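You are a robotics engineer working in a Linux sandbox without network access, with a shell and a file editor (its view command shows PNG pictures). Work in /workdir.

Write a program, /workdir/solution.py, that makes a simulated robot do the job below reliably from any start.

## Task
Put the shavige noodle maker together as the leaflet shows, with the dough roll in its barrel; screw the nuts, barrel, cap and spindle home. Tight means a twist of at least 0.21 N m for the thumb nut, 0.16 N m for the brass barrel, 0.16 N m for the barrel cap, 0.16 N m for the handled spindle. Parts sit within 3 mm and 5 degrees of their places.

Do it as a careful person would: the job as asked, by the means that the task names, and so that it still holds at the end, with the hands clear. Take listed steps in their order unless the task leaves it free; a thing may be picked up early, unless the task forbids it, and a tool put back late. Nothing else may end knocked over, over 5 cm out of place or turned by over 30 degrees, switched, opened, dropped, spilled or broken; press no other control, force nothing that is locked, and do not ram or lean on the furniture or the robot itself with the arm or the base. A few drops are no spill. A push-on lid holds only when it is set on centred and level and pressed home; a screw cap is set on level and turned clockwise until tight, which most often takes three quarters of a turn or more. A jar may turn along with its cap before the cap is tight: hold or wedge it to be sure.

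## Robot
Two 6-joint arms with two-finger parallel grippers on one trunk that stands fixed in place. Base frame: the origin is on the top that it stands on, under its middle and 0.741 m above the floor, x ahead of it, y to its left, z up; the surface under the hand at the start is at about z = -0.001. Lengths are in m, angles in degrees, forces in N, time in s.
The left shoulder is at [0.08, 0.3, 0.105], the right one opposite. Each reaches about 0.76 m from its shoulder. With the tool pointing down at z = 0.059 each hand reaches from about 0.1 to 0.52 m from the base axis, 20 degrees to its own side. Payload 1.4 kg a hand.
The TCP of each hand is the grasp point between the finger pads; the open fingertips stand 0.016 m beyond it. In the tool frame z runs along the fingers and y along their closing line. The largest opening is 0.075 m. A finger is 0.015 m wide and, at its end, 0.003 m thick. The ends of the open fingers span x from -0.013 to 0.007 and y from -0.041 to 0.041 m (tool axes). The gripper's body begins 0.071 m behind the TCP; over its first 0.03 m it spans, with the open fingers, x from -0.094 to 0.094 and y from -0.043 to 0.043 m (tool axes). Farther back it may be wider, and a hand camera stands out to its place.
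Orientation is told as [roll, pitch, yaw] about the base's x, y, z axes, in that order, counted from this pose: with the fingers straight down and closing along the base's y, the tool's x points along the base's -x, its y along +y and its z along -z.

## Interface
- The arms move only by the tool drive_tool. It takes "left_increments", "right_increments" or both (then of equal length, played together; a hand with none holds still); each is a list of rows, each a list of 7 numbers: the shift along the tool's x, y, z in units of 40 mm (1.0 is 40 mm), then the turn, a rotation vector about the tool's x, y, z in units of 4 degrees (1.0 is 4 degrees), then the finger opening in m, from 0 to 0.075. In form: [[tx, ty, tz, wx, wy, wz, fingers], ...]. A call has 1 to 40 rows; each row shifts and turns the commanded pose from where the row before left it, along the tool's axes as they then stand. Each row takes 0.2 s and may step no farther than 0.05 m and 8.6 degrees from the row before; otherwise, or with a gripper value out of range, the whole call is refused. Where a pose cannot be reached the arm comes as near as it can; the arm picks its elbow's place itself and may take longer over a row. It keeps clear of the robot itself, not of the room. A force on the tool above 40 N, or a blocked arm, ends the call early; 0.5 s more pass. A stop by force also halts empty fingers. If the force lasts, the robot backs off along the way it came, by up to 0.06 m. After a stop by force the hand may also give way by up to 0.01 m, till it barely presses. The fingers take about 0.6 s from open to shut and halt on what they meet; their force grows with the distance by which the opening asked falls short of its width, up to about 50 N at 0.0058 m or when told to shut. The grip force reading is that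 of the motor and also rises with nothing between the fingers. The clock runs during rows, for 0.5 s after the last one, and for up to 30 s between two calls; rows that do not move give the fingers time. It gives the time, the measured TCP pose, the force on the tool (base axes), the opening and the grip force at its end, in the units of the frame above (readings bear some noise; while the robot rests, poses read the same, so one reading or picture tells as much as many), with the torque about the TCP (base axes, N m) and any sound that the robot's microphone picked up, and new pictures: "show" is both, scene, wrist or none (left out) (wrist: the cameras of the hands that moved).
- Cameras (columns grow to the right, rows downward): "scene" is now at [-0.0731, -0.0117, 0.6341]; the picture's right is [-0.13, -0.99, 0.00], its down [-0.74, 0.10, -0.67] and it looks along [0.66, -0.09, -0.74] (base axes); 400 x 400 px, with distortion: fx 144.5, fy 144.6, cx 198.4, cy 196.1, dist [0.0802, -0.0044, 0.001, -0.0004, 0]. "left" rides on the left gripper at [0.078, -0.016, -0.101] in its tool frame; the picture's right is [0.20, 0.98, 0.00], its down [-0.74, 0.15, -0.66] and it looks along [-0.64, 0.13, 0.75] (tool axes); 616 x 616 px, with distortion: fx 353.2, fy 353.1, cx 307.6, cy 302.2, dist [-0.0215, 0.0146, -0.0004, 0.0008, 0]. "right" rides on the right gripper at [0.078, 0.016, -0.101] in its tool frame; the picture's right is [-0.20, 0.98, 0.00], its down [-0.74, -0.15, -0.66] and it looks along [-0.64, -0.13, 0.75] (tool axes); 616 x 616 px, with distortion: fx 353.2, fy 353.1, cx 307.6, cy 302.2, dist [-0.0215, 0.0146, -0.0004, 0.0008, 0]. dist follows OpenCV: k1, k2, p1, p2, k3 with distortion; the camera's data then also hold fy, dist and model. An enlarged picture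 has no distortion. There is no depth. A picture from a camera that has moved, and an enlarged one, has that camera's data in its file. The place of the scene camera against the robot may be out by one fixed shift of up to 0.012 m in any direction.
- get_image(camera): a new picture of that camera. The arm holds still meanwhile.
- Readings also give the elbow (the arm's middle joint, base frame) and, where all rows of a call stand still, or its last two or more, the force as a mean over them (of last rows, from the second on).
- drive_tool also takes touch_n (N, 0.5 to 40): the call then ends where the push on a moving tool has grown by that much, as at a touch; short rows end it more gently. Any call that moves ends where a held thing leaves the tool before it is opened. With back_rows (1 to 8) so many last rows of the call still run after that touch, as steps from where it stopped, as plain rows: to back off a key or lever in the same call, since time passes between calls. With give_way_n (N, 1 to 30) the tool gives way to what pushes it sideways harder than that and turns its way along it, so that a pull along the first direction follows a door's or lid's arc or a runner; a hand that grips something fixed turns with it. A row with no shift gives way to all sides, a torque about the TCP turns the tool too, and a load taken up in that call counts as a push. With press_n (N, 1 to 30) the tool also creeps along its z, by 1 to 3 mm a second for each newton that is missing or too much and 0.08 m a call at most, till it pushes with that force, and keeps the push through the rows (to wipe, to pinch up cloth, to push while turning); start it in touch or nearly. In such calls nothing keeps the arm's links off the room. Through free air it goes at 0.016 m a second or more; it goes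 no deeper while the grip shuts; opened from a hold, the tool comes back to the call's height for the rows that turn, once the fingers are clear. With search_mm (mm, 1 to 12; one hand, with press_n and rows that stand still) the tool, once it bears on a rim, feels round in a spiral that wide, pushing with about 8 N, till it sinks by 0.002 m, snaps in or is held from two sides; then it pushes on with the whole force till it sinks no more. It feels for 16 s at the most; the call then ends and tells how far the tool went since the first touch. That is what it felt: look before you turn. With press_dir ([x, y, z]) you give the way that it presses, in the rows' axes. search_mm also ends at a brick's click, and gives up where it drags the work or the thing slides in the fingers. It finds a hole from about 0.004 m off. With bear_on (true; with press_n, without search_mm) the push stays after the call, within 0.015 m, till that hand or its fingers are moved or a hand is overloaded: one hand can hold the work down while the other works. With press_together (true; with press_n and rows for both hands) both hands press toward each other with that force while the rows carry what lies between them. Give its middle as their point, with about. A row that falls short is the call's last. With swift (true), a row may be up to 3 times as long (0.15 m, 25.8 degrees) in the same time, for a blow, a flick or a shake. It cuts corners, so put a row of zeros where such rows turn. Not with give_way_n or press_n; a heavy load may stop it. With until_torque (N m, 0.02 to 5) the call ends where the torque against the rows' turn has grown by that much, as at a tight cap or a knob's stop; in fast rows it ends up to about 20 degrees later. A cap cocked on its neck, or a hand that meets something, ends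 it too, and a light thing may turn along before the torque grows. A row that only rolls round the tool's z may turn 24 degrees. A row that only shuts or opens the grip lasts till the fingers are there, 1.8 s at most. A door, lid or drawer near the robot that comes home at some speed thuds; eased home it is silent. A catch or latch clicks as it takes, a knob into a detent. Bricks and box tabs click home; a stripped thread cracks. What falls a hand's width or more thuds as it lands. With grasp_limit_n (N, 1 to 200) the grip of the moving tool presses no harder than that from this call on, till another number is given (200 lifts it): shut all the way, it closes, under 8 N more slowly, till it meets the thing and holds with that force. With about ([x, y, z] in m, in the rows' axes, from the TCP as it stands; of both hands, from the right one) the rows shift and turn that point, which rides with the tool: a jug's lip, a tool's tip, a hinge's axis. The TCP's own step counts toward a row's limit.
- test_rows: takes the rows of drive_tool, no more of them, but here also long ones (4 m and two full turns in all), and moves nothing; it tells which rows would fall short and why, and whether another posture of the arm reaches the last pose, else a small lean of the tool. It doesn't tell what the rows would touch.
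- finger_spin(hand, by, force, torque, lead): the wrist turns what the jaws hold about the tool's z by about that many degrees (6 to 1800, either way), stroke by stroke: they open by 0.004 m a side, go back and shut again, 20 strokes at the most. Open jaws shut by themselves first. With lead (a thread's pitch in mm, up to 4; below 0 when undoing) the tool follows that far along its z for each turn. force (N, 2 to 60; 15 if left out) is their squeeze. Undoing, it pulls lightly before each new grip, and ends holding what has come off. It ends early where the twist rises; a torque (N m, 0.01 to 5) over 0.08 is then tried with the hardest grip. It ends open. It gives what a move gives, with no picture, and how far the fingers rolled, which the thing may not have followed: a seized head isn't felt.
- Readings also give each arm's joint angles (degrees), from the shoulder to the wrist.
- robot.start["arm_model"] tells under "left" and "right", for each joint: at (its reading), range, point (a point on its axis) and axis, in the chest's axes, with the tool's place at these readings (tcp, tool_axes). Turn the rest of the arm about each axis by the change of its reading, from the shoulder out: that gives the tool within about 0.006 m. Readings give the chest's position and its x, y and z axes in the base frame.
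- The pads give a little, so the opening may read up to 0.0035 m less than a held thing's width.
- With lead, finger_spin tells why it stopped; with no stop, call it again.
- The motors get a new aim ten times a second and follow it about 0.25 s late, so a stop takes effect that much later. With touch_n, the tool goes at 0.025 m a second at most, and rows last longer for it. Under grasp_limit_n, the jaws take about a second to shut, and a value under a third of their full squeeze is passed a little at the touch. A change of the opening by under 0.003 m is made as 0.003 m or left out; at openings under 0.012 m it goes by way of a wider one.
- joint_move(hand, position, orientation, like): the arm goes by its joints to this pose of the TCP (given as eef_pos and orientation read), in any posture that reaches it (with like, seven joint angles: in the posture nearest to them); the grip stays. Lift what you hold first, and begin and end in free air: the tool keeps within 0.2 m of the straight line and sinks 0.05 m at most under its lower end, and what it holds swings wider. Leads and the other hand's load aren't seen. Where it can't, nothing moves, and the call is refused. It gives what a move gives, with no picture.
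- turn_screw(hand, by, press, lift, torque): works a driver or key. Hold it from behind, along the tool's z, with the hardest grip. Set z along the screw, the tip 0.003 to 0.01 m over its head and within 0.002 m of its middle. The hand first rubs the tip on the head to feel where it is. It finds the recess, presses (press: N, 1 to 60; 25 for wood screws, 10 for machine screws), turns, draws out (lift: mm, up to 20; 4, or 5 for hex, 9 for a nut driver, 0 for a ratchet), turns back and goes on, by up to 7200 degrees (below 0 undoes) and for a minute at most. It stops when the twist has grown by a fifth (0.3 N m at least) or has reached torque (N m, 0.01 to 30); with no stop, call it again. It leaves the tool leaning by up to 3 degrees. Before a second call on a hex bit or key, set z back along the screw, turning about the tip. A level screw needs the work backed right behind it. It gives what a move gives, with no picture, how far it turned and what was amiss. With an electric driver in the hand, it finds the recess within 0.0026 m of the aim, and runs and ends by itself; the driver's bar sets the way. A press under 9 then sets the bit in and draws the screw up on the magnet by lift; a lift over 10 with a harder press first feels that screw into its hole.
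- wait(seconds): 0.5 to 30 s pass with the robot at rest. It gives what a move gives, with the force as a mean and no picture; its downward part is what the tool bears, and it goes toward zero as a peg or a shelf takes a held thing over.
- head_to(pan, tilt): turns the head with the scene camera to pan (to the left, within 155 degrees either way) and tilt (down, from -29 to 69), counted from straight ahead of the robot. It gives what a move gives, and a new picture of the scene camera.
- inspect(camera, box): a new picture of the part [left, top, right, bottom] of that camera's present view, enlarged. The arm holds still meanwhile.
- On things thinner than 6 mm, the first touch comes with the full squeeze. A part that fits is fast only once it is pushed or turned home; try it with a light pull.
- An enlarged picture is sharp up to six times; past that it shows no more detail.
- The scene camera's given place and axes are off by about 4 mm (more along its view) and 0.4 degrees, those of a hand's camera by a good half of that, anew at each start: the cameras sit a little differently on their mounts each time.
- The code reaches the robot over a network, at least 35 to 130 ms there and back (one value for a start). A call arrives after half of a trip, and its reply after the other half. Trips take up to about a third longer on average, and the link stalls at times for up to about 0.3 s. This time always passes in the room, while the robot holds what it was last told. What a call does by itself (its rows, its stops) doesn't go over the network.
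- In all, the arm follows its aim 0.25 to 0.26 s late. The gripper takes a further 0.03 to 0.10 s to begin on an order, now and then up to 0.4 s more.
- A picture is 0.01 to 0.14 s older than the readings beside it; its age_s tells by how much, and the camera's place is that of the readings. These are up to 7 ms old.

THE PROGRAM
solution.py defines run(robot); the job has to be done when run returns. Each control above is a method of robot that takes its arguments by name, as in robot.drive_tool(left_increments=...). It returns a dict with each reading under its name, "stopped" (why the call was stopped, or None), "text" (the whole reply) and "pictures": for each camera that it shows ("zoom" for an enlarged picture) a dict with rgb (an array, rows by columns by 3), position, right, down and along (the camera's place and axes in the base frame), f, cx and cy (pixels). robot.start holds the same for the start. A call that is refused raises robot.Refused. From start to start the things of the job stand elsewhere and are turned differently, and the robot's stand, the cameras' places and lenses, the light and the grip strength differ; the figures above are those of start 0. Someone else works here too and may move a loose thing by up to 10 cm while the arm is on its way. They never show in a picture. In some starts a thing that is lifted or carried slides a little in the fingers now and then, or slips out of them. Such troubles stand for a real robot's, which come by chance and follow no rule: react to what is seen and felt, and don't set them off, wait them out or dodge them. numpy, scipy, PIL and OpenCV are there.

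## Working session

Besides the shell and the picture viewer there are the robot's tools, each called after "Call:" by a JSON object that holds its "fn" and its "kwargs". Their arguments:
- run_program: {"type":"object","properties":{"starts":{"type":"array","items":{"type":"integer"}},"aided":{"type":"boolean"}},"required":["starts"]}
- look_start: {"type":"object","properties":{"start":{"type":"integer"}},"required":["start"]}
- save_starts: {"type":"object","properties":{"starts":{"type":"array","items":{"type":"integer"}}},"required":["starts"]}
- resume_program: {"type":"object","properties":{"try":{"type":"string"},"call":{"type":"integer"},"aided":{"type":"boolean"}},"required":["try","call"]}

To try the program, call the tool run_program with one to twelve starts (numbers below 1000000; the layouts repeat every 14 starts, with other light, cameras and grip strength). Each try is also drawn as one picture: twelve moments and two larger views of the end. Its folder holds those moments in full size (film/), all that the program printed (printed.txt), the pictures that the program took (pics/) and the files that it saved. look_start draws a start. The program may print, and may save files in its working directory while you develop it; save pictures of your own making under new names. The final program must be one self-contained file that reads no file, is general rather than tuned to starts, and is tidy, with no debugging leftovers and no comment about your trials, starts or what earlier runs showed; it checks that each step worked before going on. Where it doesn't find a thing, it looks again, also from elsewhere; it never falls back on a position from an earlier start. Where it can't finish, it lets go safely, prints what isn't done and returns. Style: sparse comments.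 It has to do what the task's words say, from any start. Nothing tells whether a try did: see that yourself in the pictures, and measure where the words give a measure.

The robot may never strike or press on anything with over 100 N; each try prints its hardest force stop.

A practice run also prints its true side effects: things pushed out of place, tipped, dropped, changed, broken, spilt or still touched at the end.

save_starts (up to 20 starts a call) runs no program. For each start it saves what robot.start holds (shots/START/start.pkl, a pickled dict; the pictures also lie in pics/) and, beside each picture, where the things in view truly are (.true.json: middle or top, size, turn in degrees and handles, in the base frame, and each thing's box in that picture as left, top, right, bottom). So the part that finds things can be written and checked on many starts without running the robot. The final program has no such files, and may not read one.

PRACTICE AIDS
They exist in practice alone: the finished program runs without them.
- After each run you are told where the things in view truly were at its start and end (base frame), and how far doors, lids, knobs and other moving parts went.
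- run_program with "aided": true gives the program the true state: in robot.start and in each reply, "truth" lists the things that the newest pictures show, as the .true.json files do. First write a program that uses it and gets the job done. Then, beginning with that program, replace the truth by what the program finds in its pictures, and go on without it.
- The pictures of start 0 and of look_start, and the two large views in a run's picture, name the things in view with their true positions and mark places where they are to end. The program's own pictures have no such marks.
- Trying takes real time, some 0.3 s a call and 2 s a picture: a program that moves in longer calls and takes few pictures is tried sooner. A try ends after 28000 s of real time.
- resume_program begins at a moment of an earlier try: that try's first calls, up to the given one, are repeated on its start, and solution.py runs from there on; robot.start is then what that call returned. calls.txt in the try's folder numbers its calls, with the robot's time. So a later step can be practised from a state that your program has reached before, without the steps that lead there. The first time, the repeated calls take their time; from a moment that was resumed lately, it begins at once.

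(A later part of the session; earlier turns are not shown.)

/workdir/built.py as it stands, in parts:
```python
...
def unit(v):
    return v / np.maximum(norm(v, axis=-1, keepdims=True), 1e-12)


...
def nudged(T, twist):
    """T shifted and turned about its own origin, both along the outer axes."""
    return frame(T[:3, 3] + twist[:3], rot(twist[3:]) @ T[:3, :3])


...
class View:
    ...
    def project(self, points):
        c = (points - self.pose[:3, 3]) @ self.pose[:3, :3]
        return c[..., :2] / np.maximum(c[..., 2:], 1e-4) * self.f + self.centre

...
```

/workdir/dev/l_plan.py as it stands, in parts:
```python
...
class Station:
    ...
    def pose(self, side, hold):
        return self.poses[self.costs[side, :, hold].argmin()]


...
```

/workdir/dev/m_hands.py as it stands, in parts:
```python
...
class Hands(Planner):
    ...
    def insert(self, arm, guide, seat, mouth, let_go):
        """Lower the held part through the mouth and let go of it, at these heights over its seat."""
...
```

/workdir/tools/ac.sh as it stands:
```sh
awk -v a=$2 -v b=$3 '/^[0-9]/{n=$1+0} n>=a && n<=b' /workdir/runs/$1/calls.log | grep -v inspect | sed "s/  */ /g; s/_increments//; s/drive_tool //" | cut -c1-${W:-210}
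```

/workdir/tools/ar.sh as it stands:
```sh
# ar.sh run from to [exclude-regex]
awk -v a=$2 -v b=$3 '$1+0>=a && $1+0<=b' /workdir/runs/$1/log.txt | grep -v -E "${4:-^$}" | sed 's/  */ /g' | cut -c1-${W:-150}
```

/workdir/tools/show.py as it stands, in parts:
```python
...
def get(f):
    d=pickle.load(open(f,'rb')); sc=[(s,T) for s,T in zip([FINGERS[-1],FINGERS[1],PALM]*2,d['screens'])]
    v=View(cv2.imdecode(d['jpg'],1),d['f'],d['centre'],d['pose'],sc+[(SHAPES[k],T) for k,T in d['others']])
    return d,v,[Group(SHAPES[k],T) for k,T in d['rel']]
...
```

```bash
cd /workdir && sh tools/ar.sh 042_start23 795 812 'zzz' | cut -c1-140; sh tools/ac.sh 042_start23 800 806 | cut -c1-220;  sh tools/ar.sh 042_start23 455 476 'zzz' | cut -c1-140
```

```text
796 1414s target cap score 0.85 seen 0.85 [-0.71 -0.95 0.3 -0.23 -0.13 0. ]
796 1414s gauge spindle score 0.73 seen 0.94 [ -0.83 1.89 -2.69 -0.47 -0.13 -11.32]
796 1414s height -0.62
796 1414s wrench left 40.0 -108.0 -13.0 -13.0 33.47
797 1418s arrived [-0.22 -0.59 2.61 -0.58 -0.23 -0. ] 
798 1418s target cap score 0.86 seen 0.76 [-0.17 -0.34 0.52 -0. 0.08 0. ]
802 1424s strain spindle 0.74 -11.06
802 1424s wrenched True -11.06 18.6
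804 1426s TROUBLE the left arm did not get where it was sent
807 1437s arrived [ 0.22 -0.61 0.49 -0.08 -0.24 0.01] 
809 1445s arrived [-0.61 1.52 -0.44 0.18 -0.04 0.08] 
810 1445s target cap score 0.66 seen 0.77 [ 0.91 1.02 1.09 -0.01 -0.24 0. ]
810 1445s gauge spindle score 0.70 seen 0.95 [ 1.36 -0.18 -0.64 -0.38 -0.09 14.2 ]
810 1445s off seat spindle [-1.35 0.22 -1.25] 0.27
810 1445s height -1.25
811 1448s arrived [-0.1 -0.49 -0.08 -0.02 -0.16 0.1 ] 
800 1421.3 {'left': 1, 'grasp_limit_n': 50} None 
 lag [ 0.13 0.06 0.09 -0.98 -0.58 -2.82] [-0.49 -2.73 -0.08 0.95 -0.37 -2.45] q [ 67. 35. 35. 80. 123. 51.] F [ 0.9 -2.3 2.1]
801 1422.4 {'left': 19, 'until_torque': 0.25} stopped in row 3 (left hand): the torque grew by the amount asked; the commanded pose is now the measured one stopped in row 3 (left hand): the torque grew by the a
 lag [-15.04 -4.05 6.62 -6.32 -60.46 -88.77] [ 7.02 7.96 0.82 7.7 -6.87 -88.05] q [ 67. 33. 39. 77. 123. 52.] F [-1.1 6.2 -1. ]
802 1423.5 {'left': 2} None 
 lag [ 0.14 -1.31 1.52 -1.26 -1.19 -3.58] [-3.51 0.67 3.05 1.03 -0.13 -3.35] q [ 67. 36. 34. 80. 122. 50.] F [-5.3 9.6 -4.9]
803 1424.8 {'left': 1} None 
 lag [ 0.17 -1.37 1.58 -1.05 -0.65 -0.44] [-3.31 -0.03 3.55 -0.69 0.1 -0.83] q [ 67. 36. 34. 80. 122. 47.] F [-0.2 -1.6 -0.3]
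804 1426.3 {'left': 4} None 
 lag [-0.01 -3.34 6.15 -3.47 -0.19 0.41] [-1.09 0.96 1.3 -0.96 -0.01 0.15] q [ 67. 36. 21. 83. 122. 47.] F [ 2.7 -3.9 3.4]
805 1427.2 joint_move {'hand': 'left', 'position': [0.3013027536847026, -0.10990258841601197, 0.3039948074095218], 'orientation': [-15.599999999999984, -47.199999999999974, -1.4000000000000068], 'like': [66.9, 
806 1436.0 {'left': 40} None 
455 911s held sieve score 0.82 seen 0.91 [-0.02 -0.01 -0.05 -0.14 0.17 -0. ]
455 911s target collar score 0.66 seen 0.43 [-0.45 -0.05 -0.42 0.02 -0.08 0.01]
455 911s align [ 0.97 1.48 0.76 0.44 -0.51 -0. ]
457 912s held sieve score 0.81 seen 0.91 [-0.03 0.05 -0.08 0.19 0.09 -0. ]
457 912s target collar score 0.69 seen 0.41 [0.41 0.25 0.77 0. 0.01 0.01]
457 912s align [ 1.13 1.18 1.49 0.06 -0.56 -0. ]
459 913s held sieve score 0.78 seen 0.92 [-0.04 -0.01 -0.03 -0.02 0.16 -0. ]
459 913s target collar score 0.67 seen 0.42 [ 0.09 -0.13 0.19 0.06 -0.04 -0.01]
459 913s align [ 0.55 -0.17 1.04 0.63 -1. -0. ]
461 914s held sieve score 0.82 seen 0.91 [ 0.08 0.04 0.13 0.27 -0.17 -0. ]
461 914s target collar score 0.67 seen 0.41 [ 0.35 -0.09 -0.39 -0.01 -0.06 -0.04]
461 914s enter [ 0.05 0.08 3.1 1.48 -1.39 -0. ] [-0.8 -1.2 0.6]
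462 915s lowered [-0.72 -0.24 -0.81 -0.17 0.1 0. ] [4.4 5. 4.1]
465 918s target collar score 0.63 seen 0.61 [-0.34 -0.49 -0.32 -0.11 0.24 -0.04]
465 918s gauge sieve score 0.90 seen 0.94 [ 0.98 -0.22 1.4 0.28 0.1 0. ]
465 918s off seat sieve [-0.96 -0.24 1.41] 0.29
465 918s SAVE 9
465 918s STEP 9 barrel
465 918s move barrel goal 1 lean 75.0 49.0 cost 0.86 0.05 4.93 0.0
466 929s arrived [ 0.14 -0.3 -0.75 -0.4 -0.11 0.3 ] 
467 929s check barrel score 0.56 seen 1.00 [-6.75 0.65 -0.15 -0.26 -7.04 0.94]
467 929s TROUBLE no room to take the barrel that way
467 929s move barrel goal 1 lean 75.0 49.0 cost 6.26 0.05 4.93 0.0
468 932s arrived [-0.63 0.73 -1.03 -0.33 -0.38 0.13] 
469 932s check barrel score 0.59 seen 1.00 [-0.2 0.03 -0.2 -0.75 -2.89 -0.34]
471 935s check barrel score 0.57 seen 1.00 [ 0.87 -0.76 3.04 -0.45 -2.65 -0.32]
471 935s miss [ 0.66 -0.3 3.65 -0.8 -2.77 -0.23]
472 937s miss [ 0.84 -0.9 1.43 -0.04 -0.49 -0.18]
473 938s miss [ 0.28 -0.22 -0.09 0.36 -0.41 0.22]
474 939s shut 48.6
476 947s arrived [ 3.75 4.74 16.13 2.58 -2.79 0.31] ADRIFT
```

```bash
cd /workdir && sh tools/ac.sh 042_start20 766 812 | grep -v inspect | cut -c1-170; sh tools/ar.sh 042_start20 799 830 'miss|arrived|target|side ' | cut -c1-120
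```

```text
766 1383.0 {'right': 1, 'grasp_limit_n': 40} None 
 lag [ 0.02 -0.68 -0.01 0.01 -0.28 0.18] [-0.64 1.26 4.63 0.73 0.04 -0.08] q [ 68. 20. 106. 42. 85. 75.] F [ 2.8 3.5 -0.4]
767 1384.4 {'right': 4} None 
 lag [-0.03 -1.34 -0.92 0.4 -0.11 -0.18] [ 0.9 3.15 12.79 1.75 -0.66 0.22] q [68. 17. 98. 54. 85. 74.] F [-1.4 -3.1 -3.7]
768 1389.0 {'right': 20} None 
 lag [-0.06 0.26 -0.19 -1.13 0.19 0.27] [ 1.44 0.92 4.82 1.08 -0.5 -0.23] q [ 53. -36. 148. -21. 109. 7.] F [-2.2 -0.7 2.1]
769 1389.9 joint_move {'hand': 'left', 'position': [-0.21230079747629974, 0.6531010617657116, 0.2461988886779337], 'orientation': [-1.0000000000000142, -30.29999999999998
770 1396.9 {'left': 32} None 
 lag [ 0.15 -0.31 0.14 -0.04 -0.33 -0.37] [-1.74 -0.68 0.39 -0.03 -0.53 -0.52] q [ 8. -51. 129. 36. 31. -27.] F [ 0.4 -0.4 -0.3]
771 1397.7 joint_move {'hand': 'right', 'position': [0.30699274010950606, -0.05190709865829916, 0.22920235537968783], 'orientation': [73.19999999999995, -83.8, -38.799999
774 1399.2 {'right': 2} None 
 lag [ 0.11 0.2 0.22 -2.29 0.09 -0.18] [ 0.62 1.66 6.26 1.36 -1.19 0.07] q [ 55. -35. 150. -24. 111. 7.] F [0.5 1.6 2.4]
775 1400.4 {'right': 3} None 
 lag [-0.15 0.21 0.24 -1.36 -0.81 -0.31] [-0.08 1.87 2.25 0.46 -0.71 0.67] q [ 54. -34. 152. -28. 111. 7.] F [-4.1 -2.8 2.9]
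778 1401.6 {'right': 1} None 
 lag [ 0.01 0.37 0.03 -2.32 0.08 -1.16] [ 1.41 0.52 6.98 0.6 -1.75 -0.14] q [ 55. -33. 156. -36. 110. 5.] F [-2.1 -0.3 2.3]
781 1402.9 {'right': 1} None 
 lag [ 0.04 -1.55 -0.97 -0.63 0.06 -0.38] [-1.25 -1.32 19.39 2.24 -2.05 0.02] q [ 55. -34. 153. -30. 110. 6.] F [ 7.2 7.2 -6.7]
784 1404.2 {'right': 1} None 
 lag [ 0.07 0.26 0.37 -3.81 0.04 -1.57] [ 0.94 0.36 10.95 1.29 -2.73 -0.06] q [ 55. -33. 155. -36. 110. 5.] F [-2.4 -1.4 2.2]
787 1405.4 {'right': 1} None 
 lag [ 0.07 -1.84 -1.25 -0.71 0.07 -0.48] [-1.62 -1.46 23.71 2.68 -2.49 0.06] q [ 54. -34. 154. -31. 110. 6.] F [ 8.3 8.7 -5.8]
790 1406.6 {'right': 1} None 
 lag [ 0.19 0.04 0.03 -3.93 0.32 -1.93] [ 1.04 0.15 15.42 1.55 -3.31 -0.25] q [ 54. -34. 155. -35. 110. 5.] F [-0.5 0.7 0.7]
793 1407.8 {'right': 1} None 
 lag [ 0.08 -2. -1.15 -1.84 0.1 -0.88] [-1.63 -1.83 28.42 3.32 -3.42 0.03] q [ 54. -35. 153. -30. 110. 6.] F [ 9. 9.1 -6.9]
796 1409.0 {'right': 1} None 
 lag [-0.05 0.22 0.55 -2.14 -0.11 -0.55] [ 0.35 -0.13 2.94 0.65 -1.12 0.01] q [ 54. -34. 155. -37. 110. 3.] F [-1. -1.6 2.3]
799 1410.2 {'right': 1} None 
 lag [-0.06 -0.99 -1.11 -0.61 -0.23 0.59] [-1.16 0.29 17.48 2.68 -1.27 0.27] q [ 54. -37. 151. -26. 110. 5.] F [ 1.3 0.8 -6.6]
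802 1411.4 {'right': 1} None 
 lag [ 0.08 0.07 -0.37 -1.84 -0.06 0.7 ] [ 0.02 2.4 10.21 2.29 -0.86 0.23] q [ 54. -35. 152. -28. 110. 6.] F [-1.6 -1.8 1.2]
805 1412.6 {'right': 1} None 
 lag [ 0.13 -0.53 -0.25 -1.28 -0.01 -0.49] [-0.6 0.34 10.26 1.25 -1.48 0.16] q [ 54. -35. 152. -27. 110. 6.] F [-0.1 1.6 -0.8]
808 1413.9 {'right': 1} None 
 lag [-0. 0.04 -0.33 -0.69 -0.12 0.31] [ 0.22 1.45 5.35 1.05 -0.4 0.15] q [ 54. -34. 152. -27. 110. 6.] F [-0.5 1.1 -3.2]
811 1415.1 {'right': 1} None 
 lag [ 0. 0.41 -0.42 -1.8 0.06 -0.29] [ 1.62 1.97 8.42 1.23 -1.22 -0.03] q [ 54. -33. 152. -29. 110. 4.] F [-4.2 -2.4 0.5]
800 1410s held spindle score 0.72 seen 0.56 [ 0.02 0.07 0.44 0.05 -0.03 0.06]
801 1410s cross spindle score 0.52 seen 0.94 [-1.81 -0.93 -0.4 -0.81 1.57 0.15]
801 1410s align [ 1.93 4.65 -5.05 0.74 0.46 -0. ]
803 1411s held spindle score 0.70 seen 0.52 [ 1.84 0.9 0.35 0.8 -1.63 -0.16]
804 1411s cross spindle score 0.49 seen 0.94 [-1.7 -0.85 -0.29 -0.81 1.61 0.15]
804 1411s align [-0.37 -1.02 -2.64 -0.01 0.07 0. ]
806 1413s held spindle score 0.71 seen 0.47 [ 5.66 2.78 0.38 2.43 -5.14 -0.41]
807 1413s cross spindle score 0.50 seen 0.94 [-4.63 -2.36 -0.21 -2.09 4.05 0.43]
807 1413s align [-1.09 -0.15 0.63 0.56 0.75 -0. ]
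809 1414s held spindle score 0.73 seen 0.47 [-1.83 -1.1 0.15 -1.09 1.91 -0.05]
810 1414s cross spindle score 0.45 seen 0.84 [-3.12 -1.58 0.14 -1.48 2.91 0.31]
810 1414s enter [ 4.55 2.21 2.93 3.54 -5.05 0. ] [-0.5 1.1 -3.2]
812 1415s held spindle score 0.77 seen 0.47 [ 6.67 2.48 -0.19 1.47 -5.09 -0.37]
813 1415s cross spindle score 0.47 seen 0.87 [-4.34 -2.29 0.23 -2.11 3.95 0.44]
813 1415s enter [-2.41 -0.6 1.16 4.9 -2.11 -0.01] [-4.2 -2.4 0.5]
815 1416s held spindle score 0.74 seen 0.48 [-1.24 -0.28 0.11 -0.09 0.95 -0.48]
816 1416s cross spindle score 0.46 seen 0.87 [ 1.99 1.02 -0.78 0.96 -1.87 0.17]
816 1416s enter [-1.28 -1.1 1.65 3.31 -1.99 -0.01] [ 2.6 3. -3.4]
818 1418s held spindle score 0.74 seen 0.59 [-0.68 -0.47 0.67 -0.45 0.73 -0.18]
819 1418s cross spindle score 0.53 seen 0.94 [-1.63 -0.76 0.15 -0.67 1.42 0.27]
820 1418s held spindle score 0.75 seen 0.57 [ 1.62 0.75 -0.16 0.65 -1.41 -0.27]
821 1418s cross spindle score 0.53 seen 0.94 [-0.27 -0.12 -0.21 -0.17 0.37 0.18]
821 1418s align [ 1.61 1.78 -7.89 -0.2 -0.8 0. ]
823 1419s held spindle score 0.74 seen 0.51 [-0.1 -0. 0.09 0.08 -0.14 -0.17]
824 1419s cross spindle score 0.49 seen 0.94 [ 0.74 0.34 -0.18 0.23 -0.5 0.29]
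824 1419s align [-0.69 -0.73 -0.19 -0.98 0.24 0. ]
826 1420s held spindle score 0.73 seen 0.54 [-0.46 -0.2 0.22 -0.1 0.27 -0.35]
827 1420s cross spindle score 0.51 seen 0.94 [-2.59 -1.18 -0.2 -1.09 2.35 0.39]
827 1420s align [ 3.12 1.91 -2.76 -0. -2.24 0. ]
829 1422s held spindle score 0.75 seen 0.51 [ 0.98 0.42 0.27 0.43 -0.9 -0.22]
830 1422s cross spindle score 0.49 seen 0.94 [ 0.35 0.16 -0.33 0.14 -0.3 0.07]
830 1422s align [-0.99 -0.36 -0.26 -0.95 0.5 0. ]
```

```bash
cd /workdir && python tools/show.py 042_start20 4 480 0741_held 0742_cross 0744_held 0745_cross 0806_held 0807_cross 0809_held 0810_cross 2>&1 | tail -3; cat tools/show.py
```

```text
# show.py run cols size pattern... : overlays of debug fits -> v/a.png
import sys,glob,pickle,os; sys.path.insert(0,'/workdir/dev'); sys.path.insert(0,'/workdir/tools')
from f_body import *
from devtools import overlay, U
from lm import mont
def get(f):
    d=pickle.load(open(f,'rb')); sc=[(s,T) for s,T in zip([FINGERS[-1],FINGERS[1],PALM]*2,d['screens'])]
    v=View(cv2.imdecode(d['jpg'],1),d['f'],d['centre'],d['pose'],sc+[(SHAPES[k],T) for k,T in d['others']])
    return d,v,[Group(SHAPES[k],T) for k,T in d['rel']]
if __name__=='__main__':
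    raw='raw' in sys.argv; fs=[f for p in sys.argv[4:] for f in sorted(glob.glob(f'/workdir/runs/{sys.argv[1]}/dbg/*{p}*.pkl'))]; ims=[]
    fs=fs[:int(os.environ.get('N',24))]
    for f in fs:
        d,v,s=get(f); ims.append(overlay(v,[] if raw else [(s,d['fit'])],int(sys.argv[3])))
    mont(ims,int(sys.argv[2]),int(sys.argv[3]),[f.split('/')[-3][9:]+' '+os.path.basename(f)[:-4] for f in fs])
```

View /workdir/v/a.png

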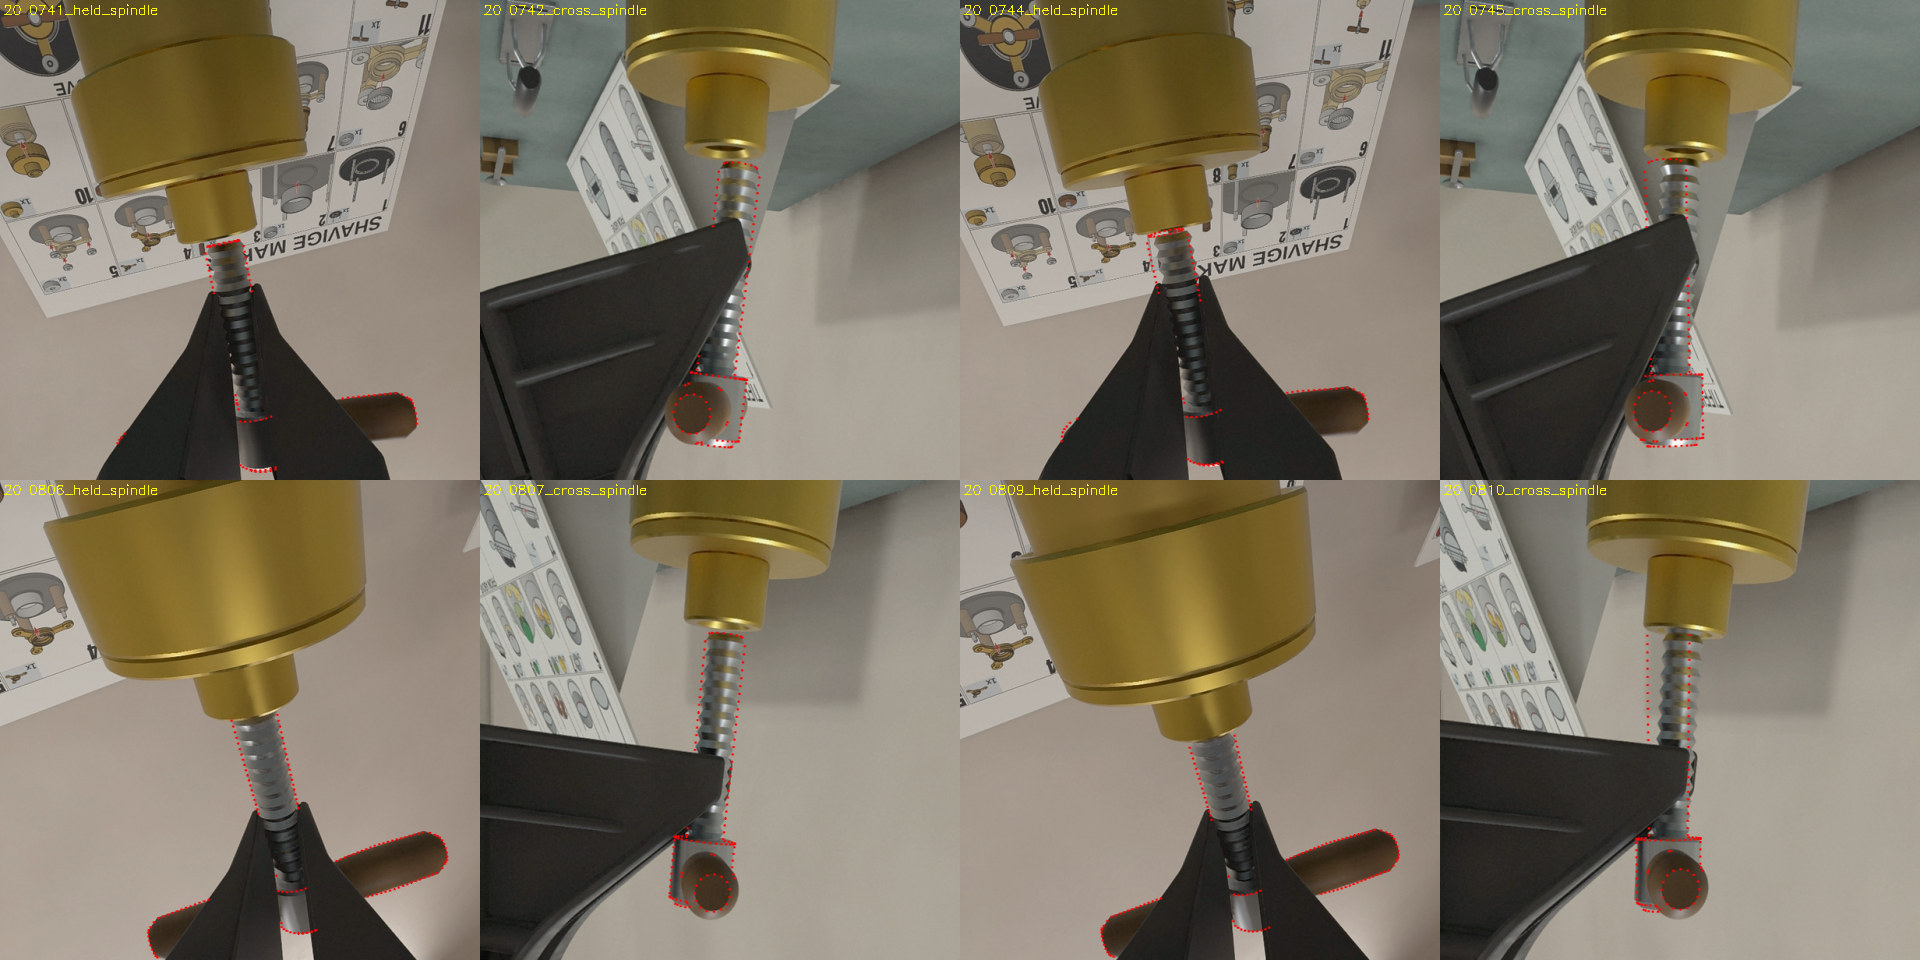

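```bash
cd /workdir && cat dev/d_vision.py; ls runs/*/dbg/*_held_spindle.pkl | cut -d/ -f2 | uniq -c | tr '\n' ' '; ls runs/*/dbg/*_cross_spindle.pkl | cut -d/ -f2 | uniq -c| tr '\n' ' '; cat /tmp/dry.txt
```

```text
from c_shapes import *


class View:
    """An undistorted picture, the pose of its camera and the bodies that may stand in the way."""

    BINS = 12

    def __init__(self, rgb, f, centre, pose, screens=(), valid=None):
        self.rgb, self.f, self.centre, self.pose = rgb, f, np.array(centre, float), pose
        self.screens = list(screens)
        self.valid = np.ones(rgb.shape[:2], bool) if valid is None else valid
        smooth = cv2.GaussianBlur(np.sqrt(rgb.astype(np.float32) + 8), (0, 0), 0.8)
        self.gx, self.gy = (cv2.Scharr(smooth, cv2.CV_32F, k, 1 - k) / 32 for k in (1, 0))
        self.grain = max(0.03, np.median(norm(self.gx[::3, ::3], axis=2)[self.valid[::3, ::3]]))
        self.maps = {}

    def behind(self, screens):
        twin = copy.copy(self)
        twin.screens = self.screens + screens
        return twin

    def project(self, points):
        c = (points - self.pose[:3, 3]) @ self.pose[:3, :3]
        return c[..., :2] / np.maximum(c[..., 2:], 1e-4) * self.f + self.centre

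    def on_plane(self, pixels, z):
        x = (np.asarray(pixels, float) - self.centre) / self.f
        rays = np.concatenate([x, np.ones_like(x[..., :1])], -1) @ self.pose[:3, :3].T
        return self.pose[:3, 3] + rays * (z - self.pose[2, 3]) / rays[..., 2:]

    def sees(self, points):
        u, v = np.round(self.project(points)).astype(int).T
        seen = (u > 2) & (v > 2) & (u < self.valid.shape[1] - 3) & (v < self.valid.shape[0] - 3)
        seen[seen] = self.valid[v[seen], u[seen]]
        seen[seen] = ~hidden(self.screens, self.pose[:3, 3], points[seen])
        return seen

    def edge_maps(self, cell):
        """For each direction, how near an edge of that direction is, on a grid of cell pixels."""
        if cell not in self.maps:
            xx, yy, xy = (cv2.GaussianBlur(cv2.transform(a * b, np.ones((1, 3))), (0, 0), 0.7) for a, b in
                          ((self.gx, self.gx), (self.gy, self.gy), (self.gx, self.gy)))
            power, angle = cv2.cartToPolar(xx - yy, 2 * xy)
            strength, maps = power / (power + float(4.5 * self.grain) ** 2), []
            for k in range(self.BINS):
                m = strength * np.exp(4 * np.cos(angle - 2 * np.pi * k / self.BINS) - 4)
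                m = cv2.dilate(m, np.ones((cell | 1, cell | 1)))[::cell, ::cell]
                maps.append(np.pad(cv2.GaussianBlur(m, (0, 0), 0.8), 1))
            self.maps[cell] = np.array(maps)
        return self.maps[cell]

    def edges_across(self, pixels, normals, reach):
        """Offsets and strengths of the edges met along each normal."""
        steps = np.arange(-reach - 1, reach + 2)
        where = (pixels[:, None] + steps[:, None] * normals[:, None]).astype(np.float32)
        gx, gy = (cv2.remap(g, where, None, cv2.INTER_LINEAR) for g in (self.gx, self.gy))
        nx, ny = normals.T[..., None, None]
        across, along = norm(gx * nx + gy * ny, axis=2), norm(gy * nx - gx * ny, axis=2)
        a, b, c = across[:, :-2], across[:, 1:-1], across[:, 2:]
        power = np.maximum(b ** 2 - 4 * along[:, 1:-1] ** 2, 0) * (b > a) * (b >= c)
        offsets = steps[1:-1] + np.clip((c - a) / np.maximum(4 * b - 2 * a - 2 * c, 1e-6), -0.5, 0.5)
        return offsets, power / (power + (3 * self.grain) ** 2)


class Outline:
    """The edges of a body as one view should show them."""

    def __init__(self, solids, pose, view, spacing=5):
        eye = view.pose[:3, 3]
        local_eye = apply(inv(pose), eye)
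        rows = np.vstack([s.edges(local_eye, spacing * norm(local_eye) / view.f) for s in solids])
        rows = rows[~hidden([(solids, np.eye(4))], local_eye, rows[:, :3])]
        self.whole = rows[:, 6].sum()
        rows = rows[view.sees(apply(pose, rows[:, :3]))]
        self.points, self.weights = apply(pose, rows[:, :3]), rows[:, 6]
        self.pixels = view.project(self.points)
        along = view.project(self.points + 1e-5 * rows[:, 3:6] @ pose[:3, :3].T) - self.pixels
        self.normals = unit(along[:, ::-1] * [1, -1])
        self.bins = np.round(heading(self.normals.T) / np.pi * View.BINS).astype(int) % View.BINS
        moves = [*np.eye(3)] + [np.cross(axis, self.points - pose[:3, 3]) for axis in np.eye(3)]
        self.flow = np.stack([(view.project(self.points + 1e-6 * m) - self.pixels) / 1e-6 for m in moves], -1)


class Fit:
    """A body's pose pulled onto the edges in some views.

    score is the share of its unhidden edges that the pictures show and seen the share that is unhidden. evidence
    also grows with their length. info is the inverse covariance that the pictures give for a twist of the pose.
    """

    def __init__(self, solids, pose, prior, views, widths=(4, 1.6, 0.8), start=None):
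        self.pose = pose if start is None else start
        self.score, self.seen, self.evidence, self.info = 0.0, 0.0, 0.0, np.zeros((6, 6))
        stiffness = inv(prior + 1e-12 * np.eye(6))
        for width in widths:
            lines = [(Outline(solids, self.pose, v), v) for v in views]
            whole = sum(o.whole for o, _ in lines)
            lines = [(o, v) for o, v in lines if len(o.weights) > 5]
            if not lines:
                self.score = self.seen = self.evidence = 0.0
                return
            found = [v.edges_across(o.pixels, o.normals, int(3 * width) + 2) for o, v in lines]
            offsets, strengths = (np.vstack(column) for column in zip(*found))
            slope = np.vstack([np.einsum("nk,nkj->nj", o.normals, o.flow) for o, _ in lines])
            weights = np.concatenate([o.weights for o, _ in lines])
            trust = min(1.0, 60 / weights.sum())
            away, twist = gap(pose, self.pose), np.zeros(6)
            for sigma in np.maximum(width * np.array([1, 1, 0.85, 0.7, 0.6, 0.5, 0.5]), 0.7):
                misses = offsets - (slope @ twist)[:, None]
                likely = strengths * np.exp(-0.5 * (misses / sigma) ** 2)
                total = likely.sum(1)
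                pull = weights * trust / (total + 0.15) / max(sigma / 1.4, 0.7) ** 2
                self.info = slope.T @ (slope * (pull * total)[:, None])
                push = slope.T @ (pull * (likely * misses).sum(1)) - stiffness @ (away + twist)
                twist = twist + np.linalg.solve(self.info + stiffness, push)
            self.pose = nudged(self.pose, twist)
            misses = offsets - (slope @ twist)[:, None]
            self.score = np.average((strengths * np.exp(-0.5 * (misses / 1.3) ** 2)).max(1), weights=weights)
            self.seen, self.evidence = weights.sum() / whole, (self.score - 0.3) * np.sqrt(weights.sum())


def spread(shift, turn):
    """A covariance from deviations in mm and degrees, one for all axes or one for each."""
    return np.diag(np.r_[np.ones(3) * shift * MM, np.ones(3) * turn * DEG] ** 2)


def slide(solids, pose, prior, view, cell, keep):
    """The best places for a body's outline when it is slid over the picture, as (score, pose)."""
    line = Outline(solids, pose, view, 3 + cell)
    if len(line.weights) < 8:
        return []
    pick = slice(None, None, len(line.weights) // 260 + 1)
    flow = np.average(line.flow, 0, line.weights)
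    scatter = flow @ prior @ flow.T + np.eye(2)
    limit = np.minimum(3 * np.sqrt(np.diag(scatter)), 300) // cell + 1
    grid = cell * np.stack(np.meshgrid(*(np.arange(-n, n + 1) for n in limit)), -1)
    far = np.einsum("...i,ij,...j", grid, inv(scatter), grid)
    gain, near = prior @ flow.T @ inv(scatter), far < 10
    maps = view.edge_maps(cell)
    where = (line.pixels[pick, :, None] + line.flow[pick] @ gain @ grid[near].T) / cell + 1.5
    u, v = (np.clip(where[:, k], 0, maps.shape[2 - k] - 1).astype(int) for k in (0, 1))
    score = np.zeros(far.shape)
    score[near] = np.average(maps[line.bins[pick, None], v, u], 0, line.weights[pick]) * (1 - 0.008 * far[near])
    peaks = np.argwhere((score == ndimage.maximum_filter(score, 5)) & (score > 0.75 * score.max()))
    peaks = sorted(map(tuple, peaks), key=lambda at: -score[at])[:keep]
    return [(score[at], nudged(pose, gain @ grid[at])) for at in peaks]


def locate(solids, guesses, prior, views, cell=4, keep=3):
    """The best fit of a body near any of the guessed poses."""
    starts = [(score, guess, start) for guess in guesses
              for score, start in slide(solids, guess, prior, views[0], cell, keep)]
    starts = sorted(starts, key=lambda s: -s[0])[:keep] or [(0, guesses[0], guesses[0])]
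    widths = (1.2 * cell, 0.6 * cell, 1.4, 0.8)
    return max((Fit(solids, guess, prior, views, widths, start) for _, guess, start in starts),
               key=lambda fit: fit.score)


def shake(solids, fit, prior, view):
    """Better a fit that may have caught on wrong edges, by random jumps of some pixels in all its freedoms."""
    rng = np.random.default_rng(0)
    for reach in (20, 10, 14, 7):
        line = Outline(solids, fit.pose, view, 10)
        if len(line.weights) < 8:
            break
        slope, shares = np.einsum("nk,nkj->nj", line.normals, line.flow), line.weights / line.weights.sum()
        stiffness = slope.T @ (slope * shares[:, None]) * 6 / reach ** 2 + inv(prior + 1e-12 * np.eye(6))
        jumps = rng.normal(size=(4000, 6)) @ inv(np.linalg.cholesky(stiffness))
        strengths = view.edges_across(line.pixels, line.normals, 4 * reach)[1]
        strengths = ndimage.gaussian_filter1d(ndimage.maximum_filter1d(strengths, reach // 2 | 1), reach / 6)
        steps = np.clip(slope @ jumps.T + 4 * reach + 0.5, 0, 8 * reach).astype(int)
        best = np.argsort(shares @ np.take_along_axis(strengths, steps, 1))[-4:]
        fit = max([fit] + [Fit(solids, nudged(fit.pose, jump), prior, [view], (reach / 3, reach / 5, 1.4, 0.8))
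                           for jump in jumps[best]], key=lambda f: f.score)
    return fit
      5 024_start10      11 026_start10       4 036_start10      10 036_start4      74 038_start1       8 038_start3      55 038_start7      42 042_start20       9 042_start22      12 042_start23       5 042_start26       7 042_start27      40 042_start20       9 042_start22       5 042_start26       6 042_start27 
```

```bash
cd /workdir && cat > tools/stripe.py <<'E'
import sys; sys.path.insert(0,'/workdir/tools')
from show import *
def follow_thread(view,pose):
    axis=pose[:3,2]; side=unit(np.cross(axis,pose[:3,3]-view.pose[:3,3]))
    up,out=np.mgrid[-2:56:.25,-16:16.1:.25]*MM
    points=pose[:3,3]+up[...,None]*axis+out[...,None]*side
    strip=cv2.remap(np.sqrt(np.float32(view.rgb)+8),np.float32(view.project(points)),None,cv2.INTER_LINEAR)
    strip=cv2.GaussianBlur(strip,(0,0),1)
    half,full=(ndimage.uniform_filter1d(norm(np.roll(strip,k,0)-np.roll(strip,-k,0),axis=2),24,0) for k in (4,8))
    ripple=np.clip((half-full)/(half+full+1e-3),0.1,.5)-.1
    band=ndimage.uniform_filter1d(ndimage.uniform_filter1d(ripple,45,1),9,1)[::4]
    a,b=np.mgrid[-36:37,-36:37].reshape(2,-1)
    share=up[::4,0]/.056
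    sc=band[np.arange(len(band)),np.int32(64.5+a[:,None]+(b-a)[:,None]*share)].mean(1)*(1-2e-5*(a*a+b*b))
    k=sc.argmax()
    return nudged(pose,np.r_[side*a[k],np.cross(axis,side)*(b[k]-a[k])/.056]*MM/4),sc[k],strip,ripple,a[k],b[k]
if __name__=='__main__':
    fs=[f for p in sys.argv[2:] for f in sorted(glob.glob('/workdir/runs/%s_spindle.pkl'%p))][::int(sys.argv[1])]; ims=[]
    for f in fs:
        d,v,s=get(f); T,sc,strip,rip,a,b=follow_thread(v,d['fit'])
        im=np.hstack([np.uint8(np.clip((strip**2-8)*1.3,0,255)),np.uint8(rip*600)[...,None].repeat(3,2)]).copy()
        for o in (0,129):
            for e in (-24,24):
                for y in range(0,232,8): im[y:y+2,int(o+64+e+a+(b-a)*(y-8)/224)]=(255,0,0)
        cv2.putText(im,f.split('/')[-3][9:]+' '+os.path.basename(f)[:6]+' %.2f'%sc,(2,228),0,.4,(255,255,0)); ims.append(im)
    ims+=[0*im]*(-len(ims)%7); cv2.imwrite('/workdir/v/a.png',np.vstack([np.hstack(ims[k:k+7]) for k in range(0,len(ims),7)])[...,::-1]); print(len(fs))
E
python tools/stripe.py 2 '042*/dbg/*cross'
```

```text
30
```

View /workdir/v/a.png

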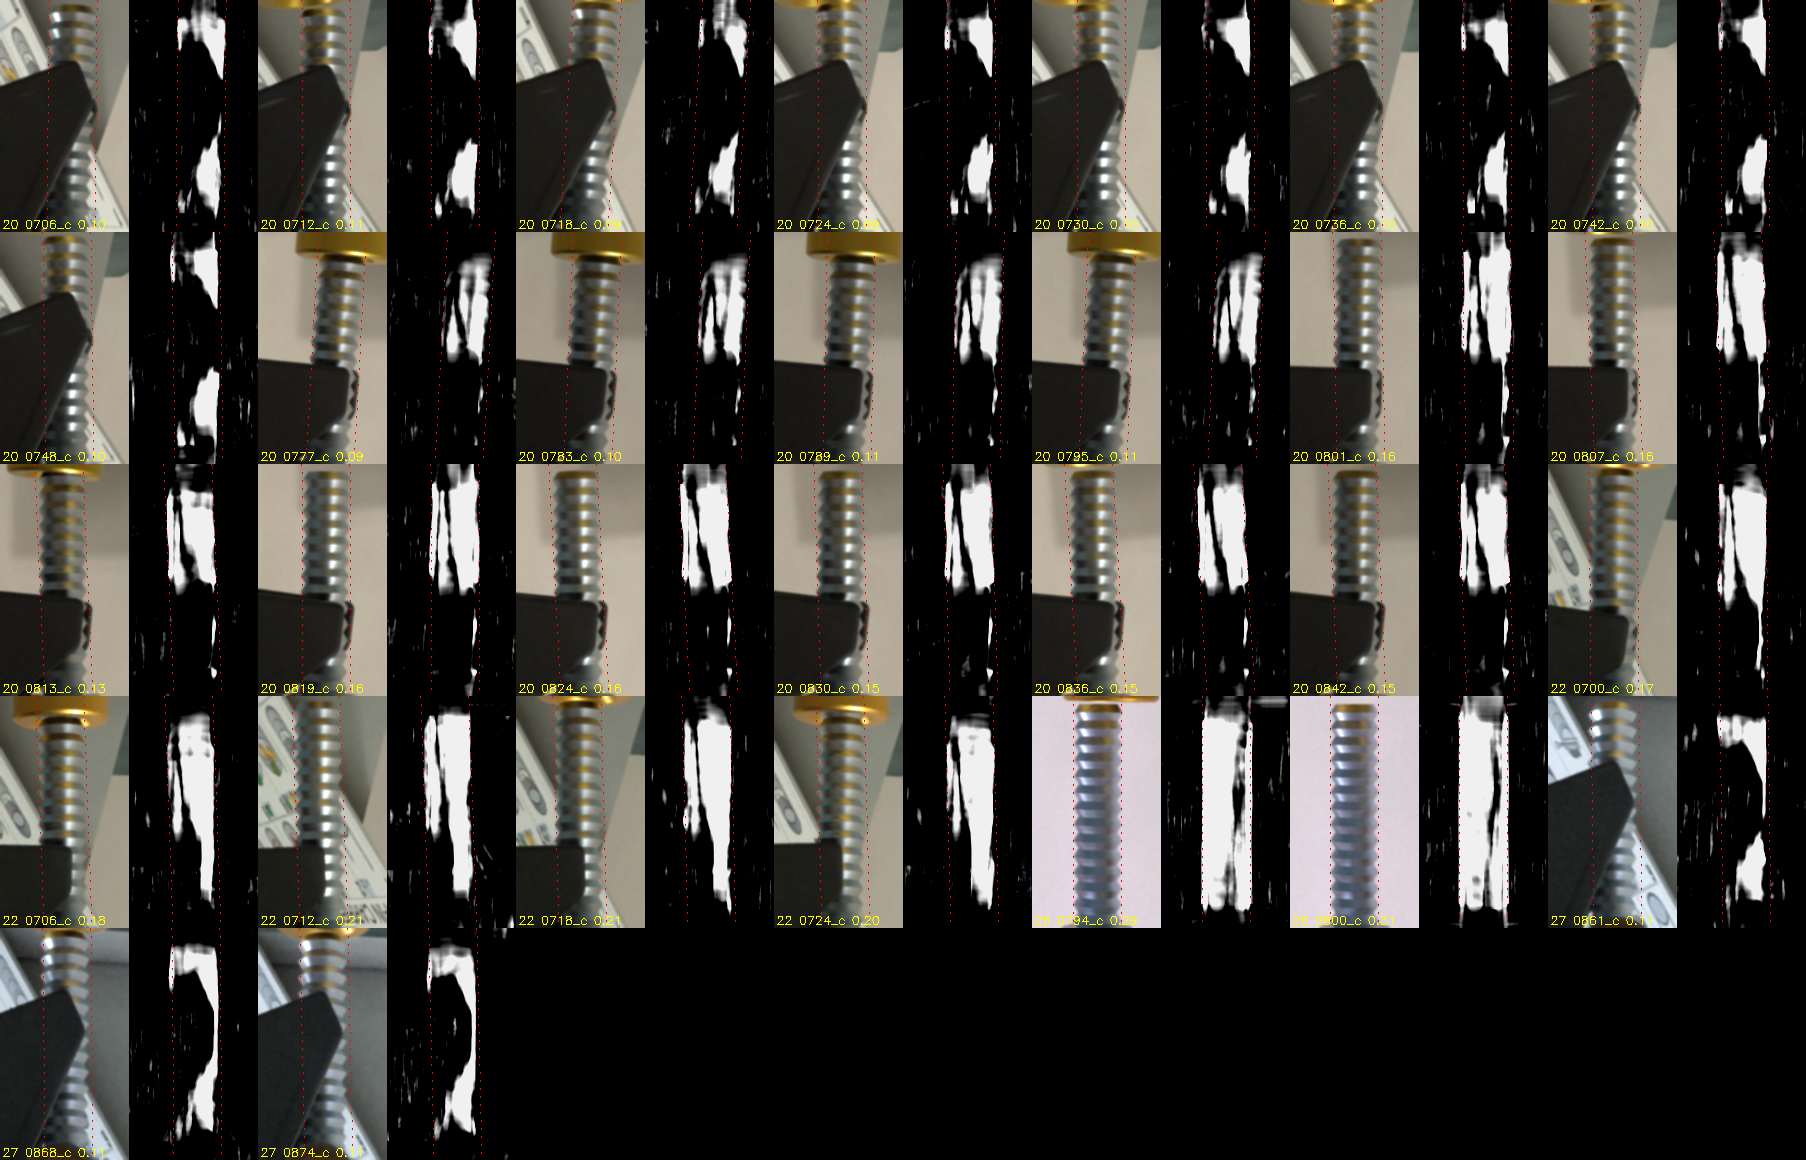

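```bash
cd /workdir && sed -i 's/(1-2e-5\*(a\*a+b\*b))/(1-2e-5*a*a-4e-4*b*b)/; s/ripple,45,1),9,1)/ripple,45,1),5,1)/' tools/stripe.py && python tools/stripe.py 7 '0[234]*/dbg/*held'
```

```text
35
```

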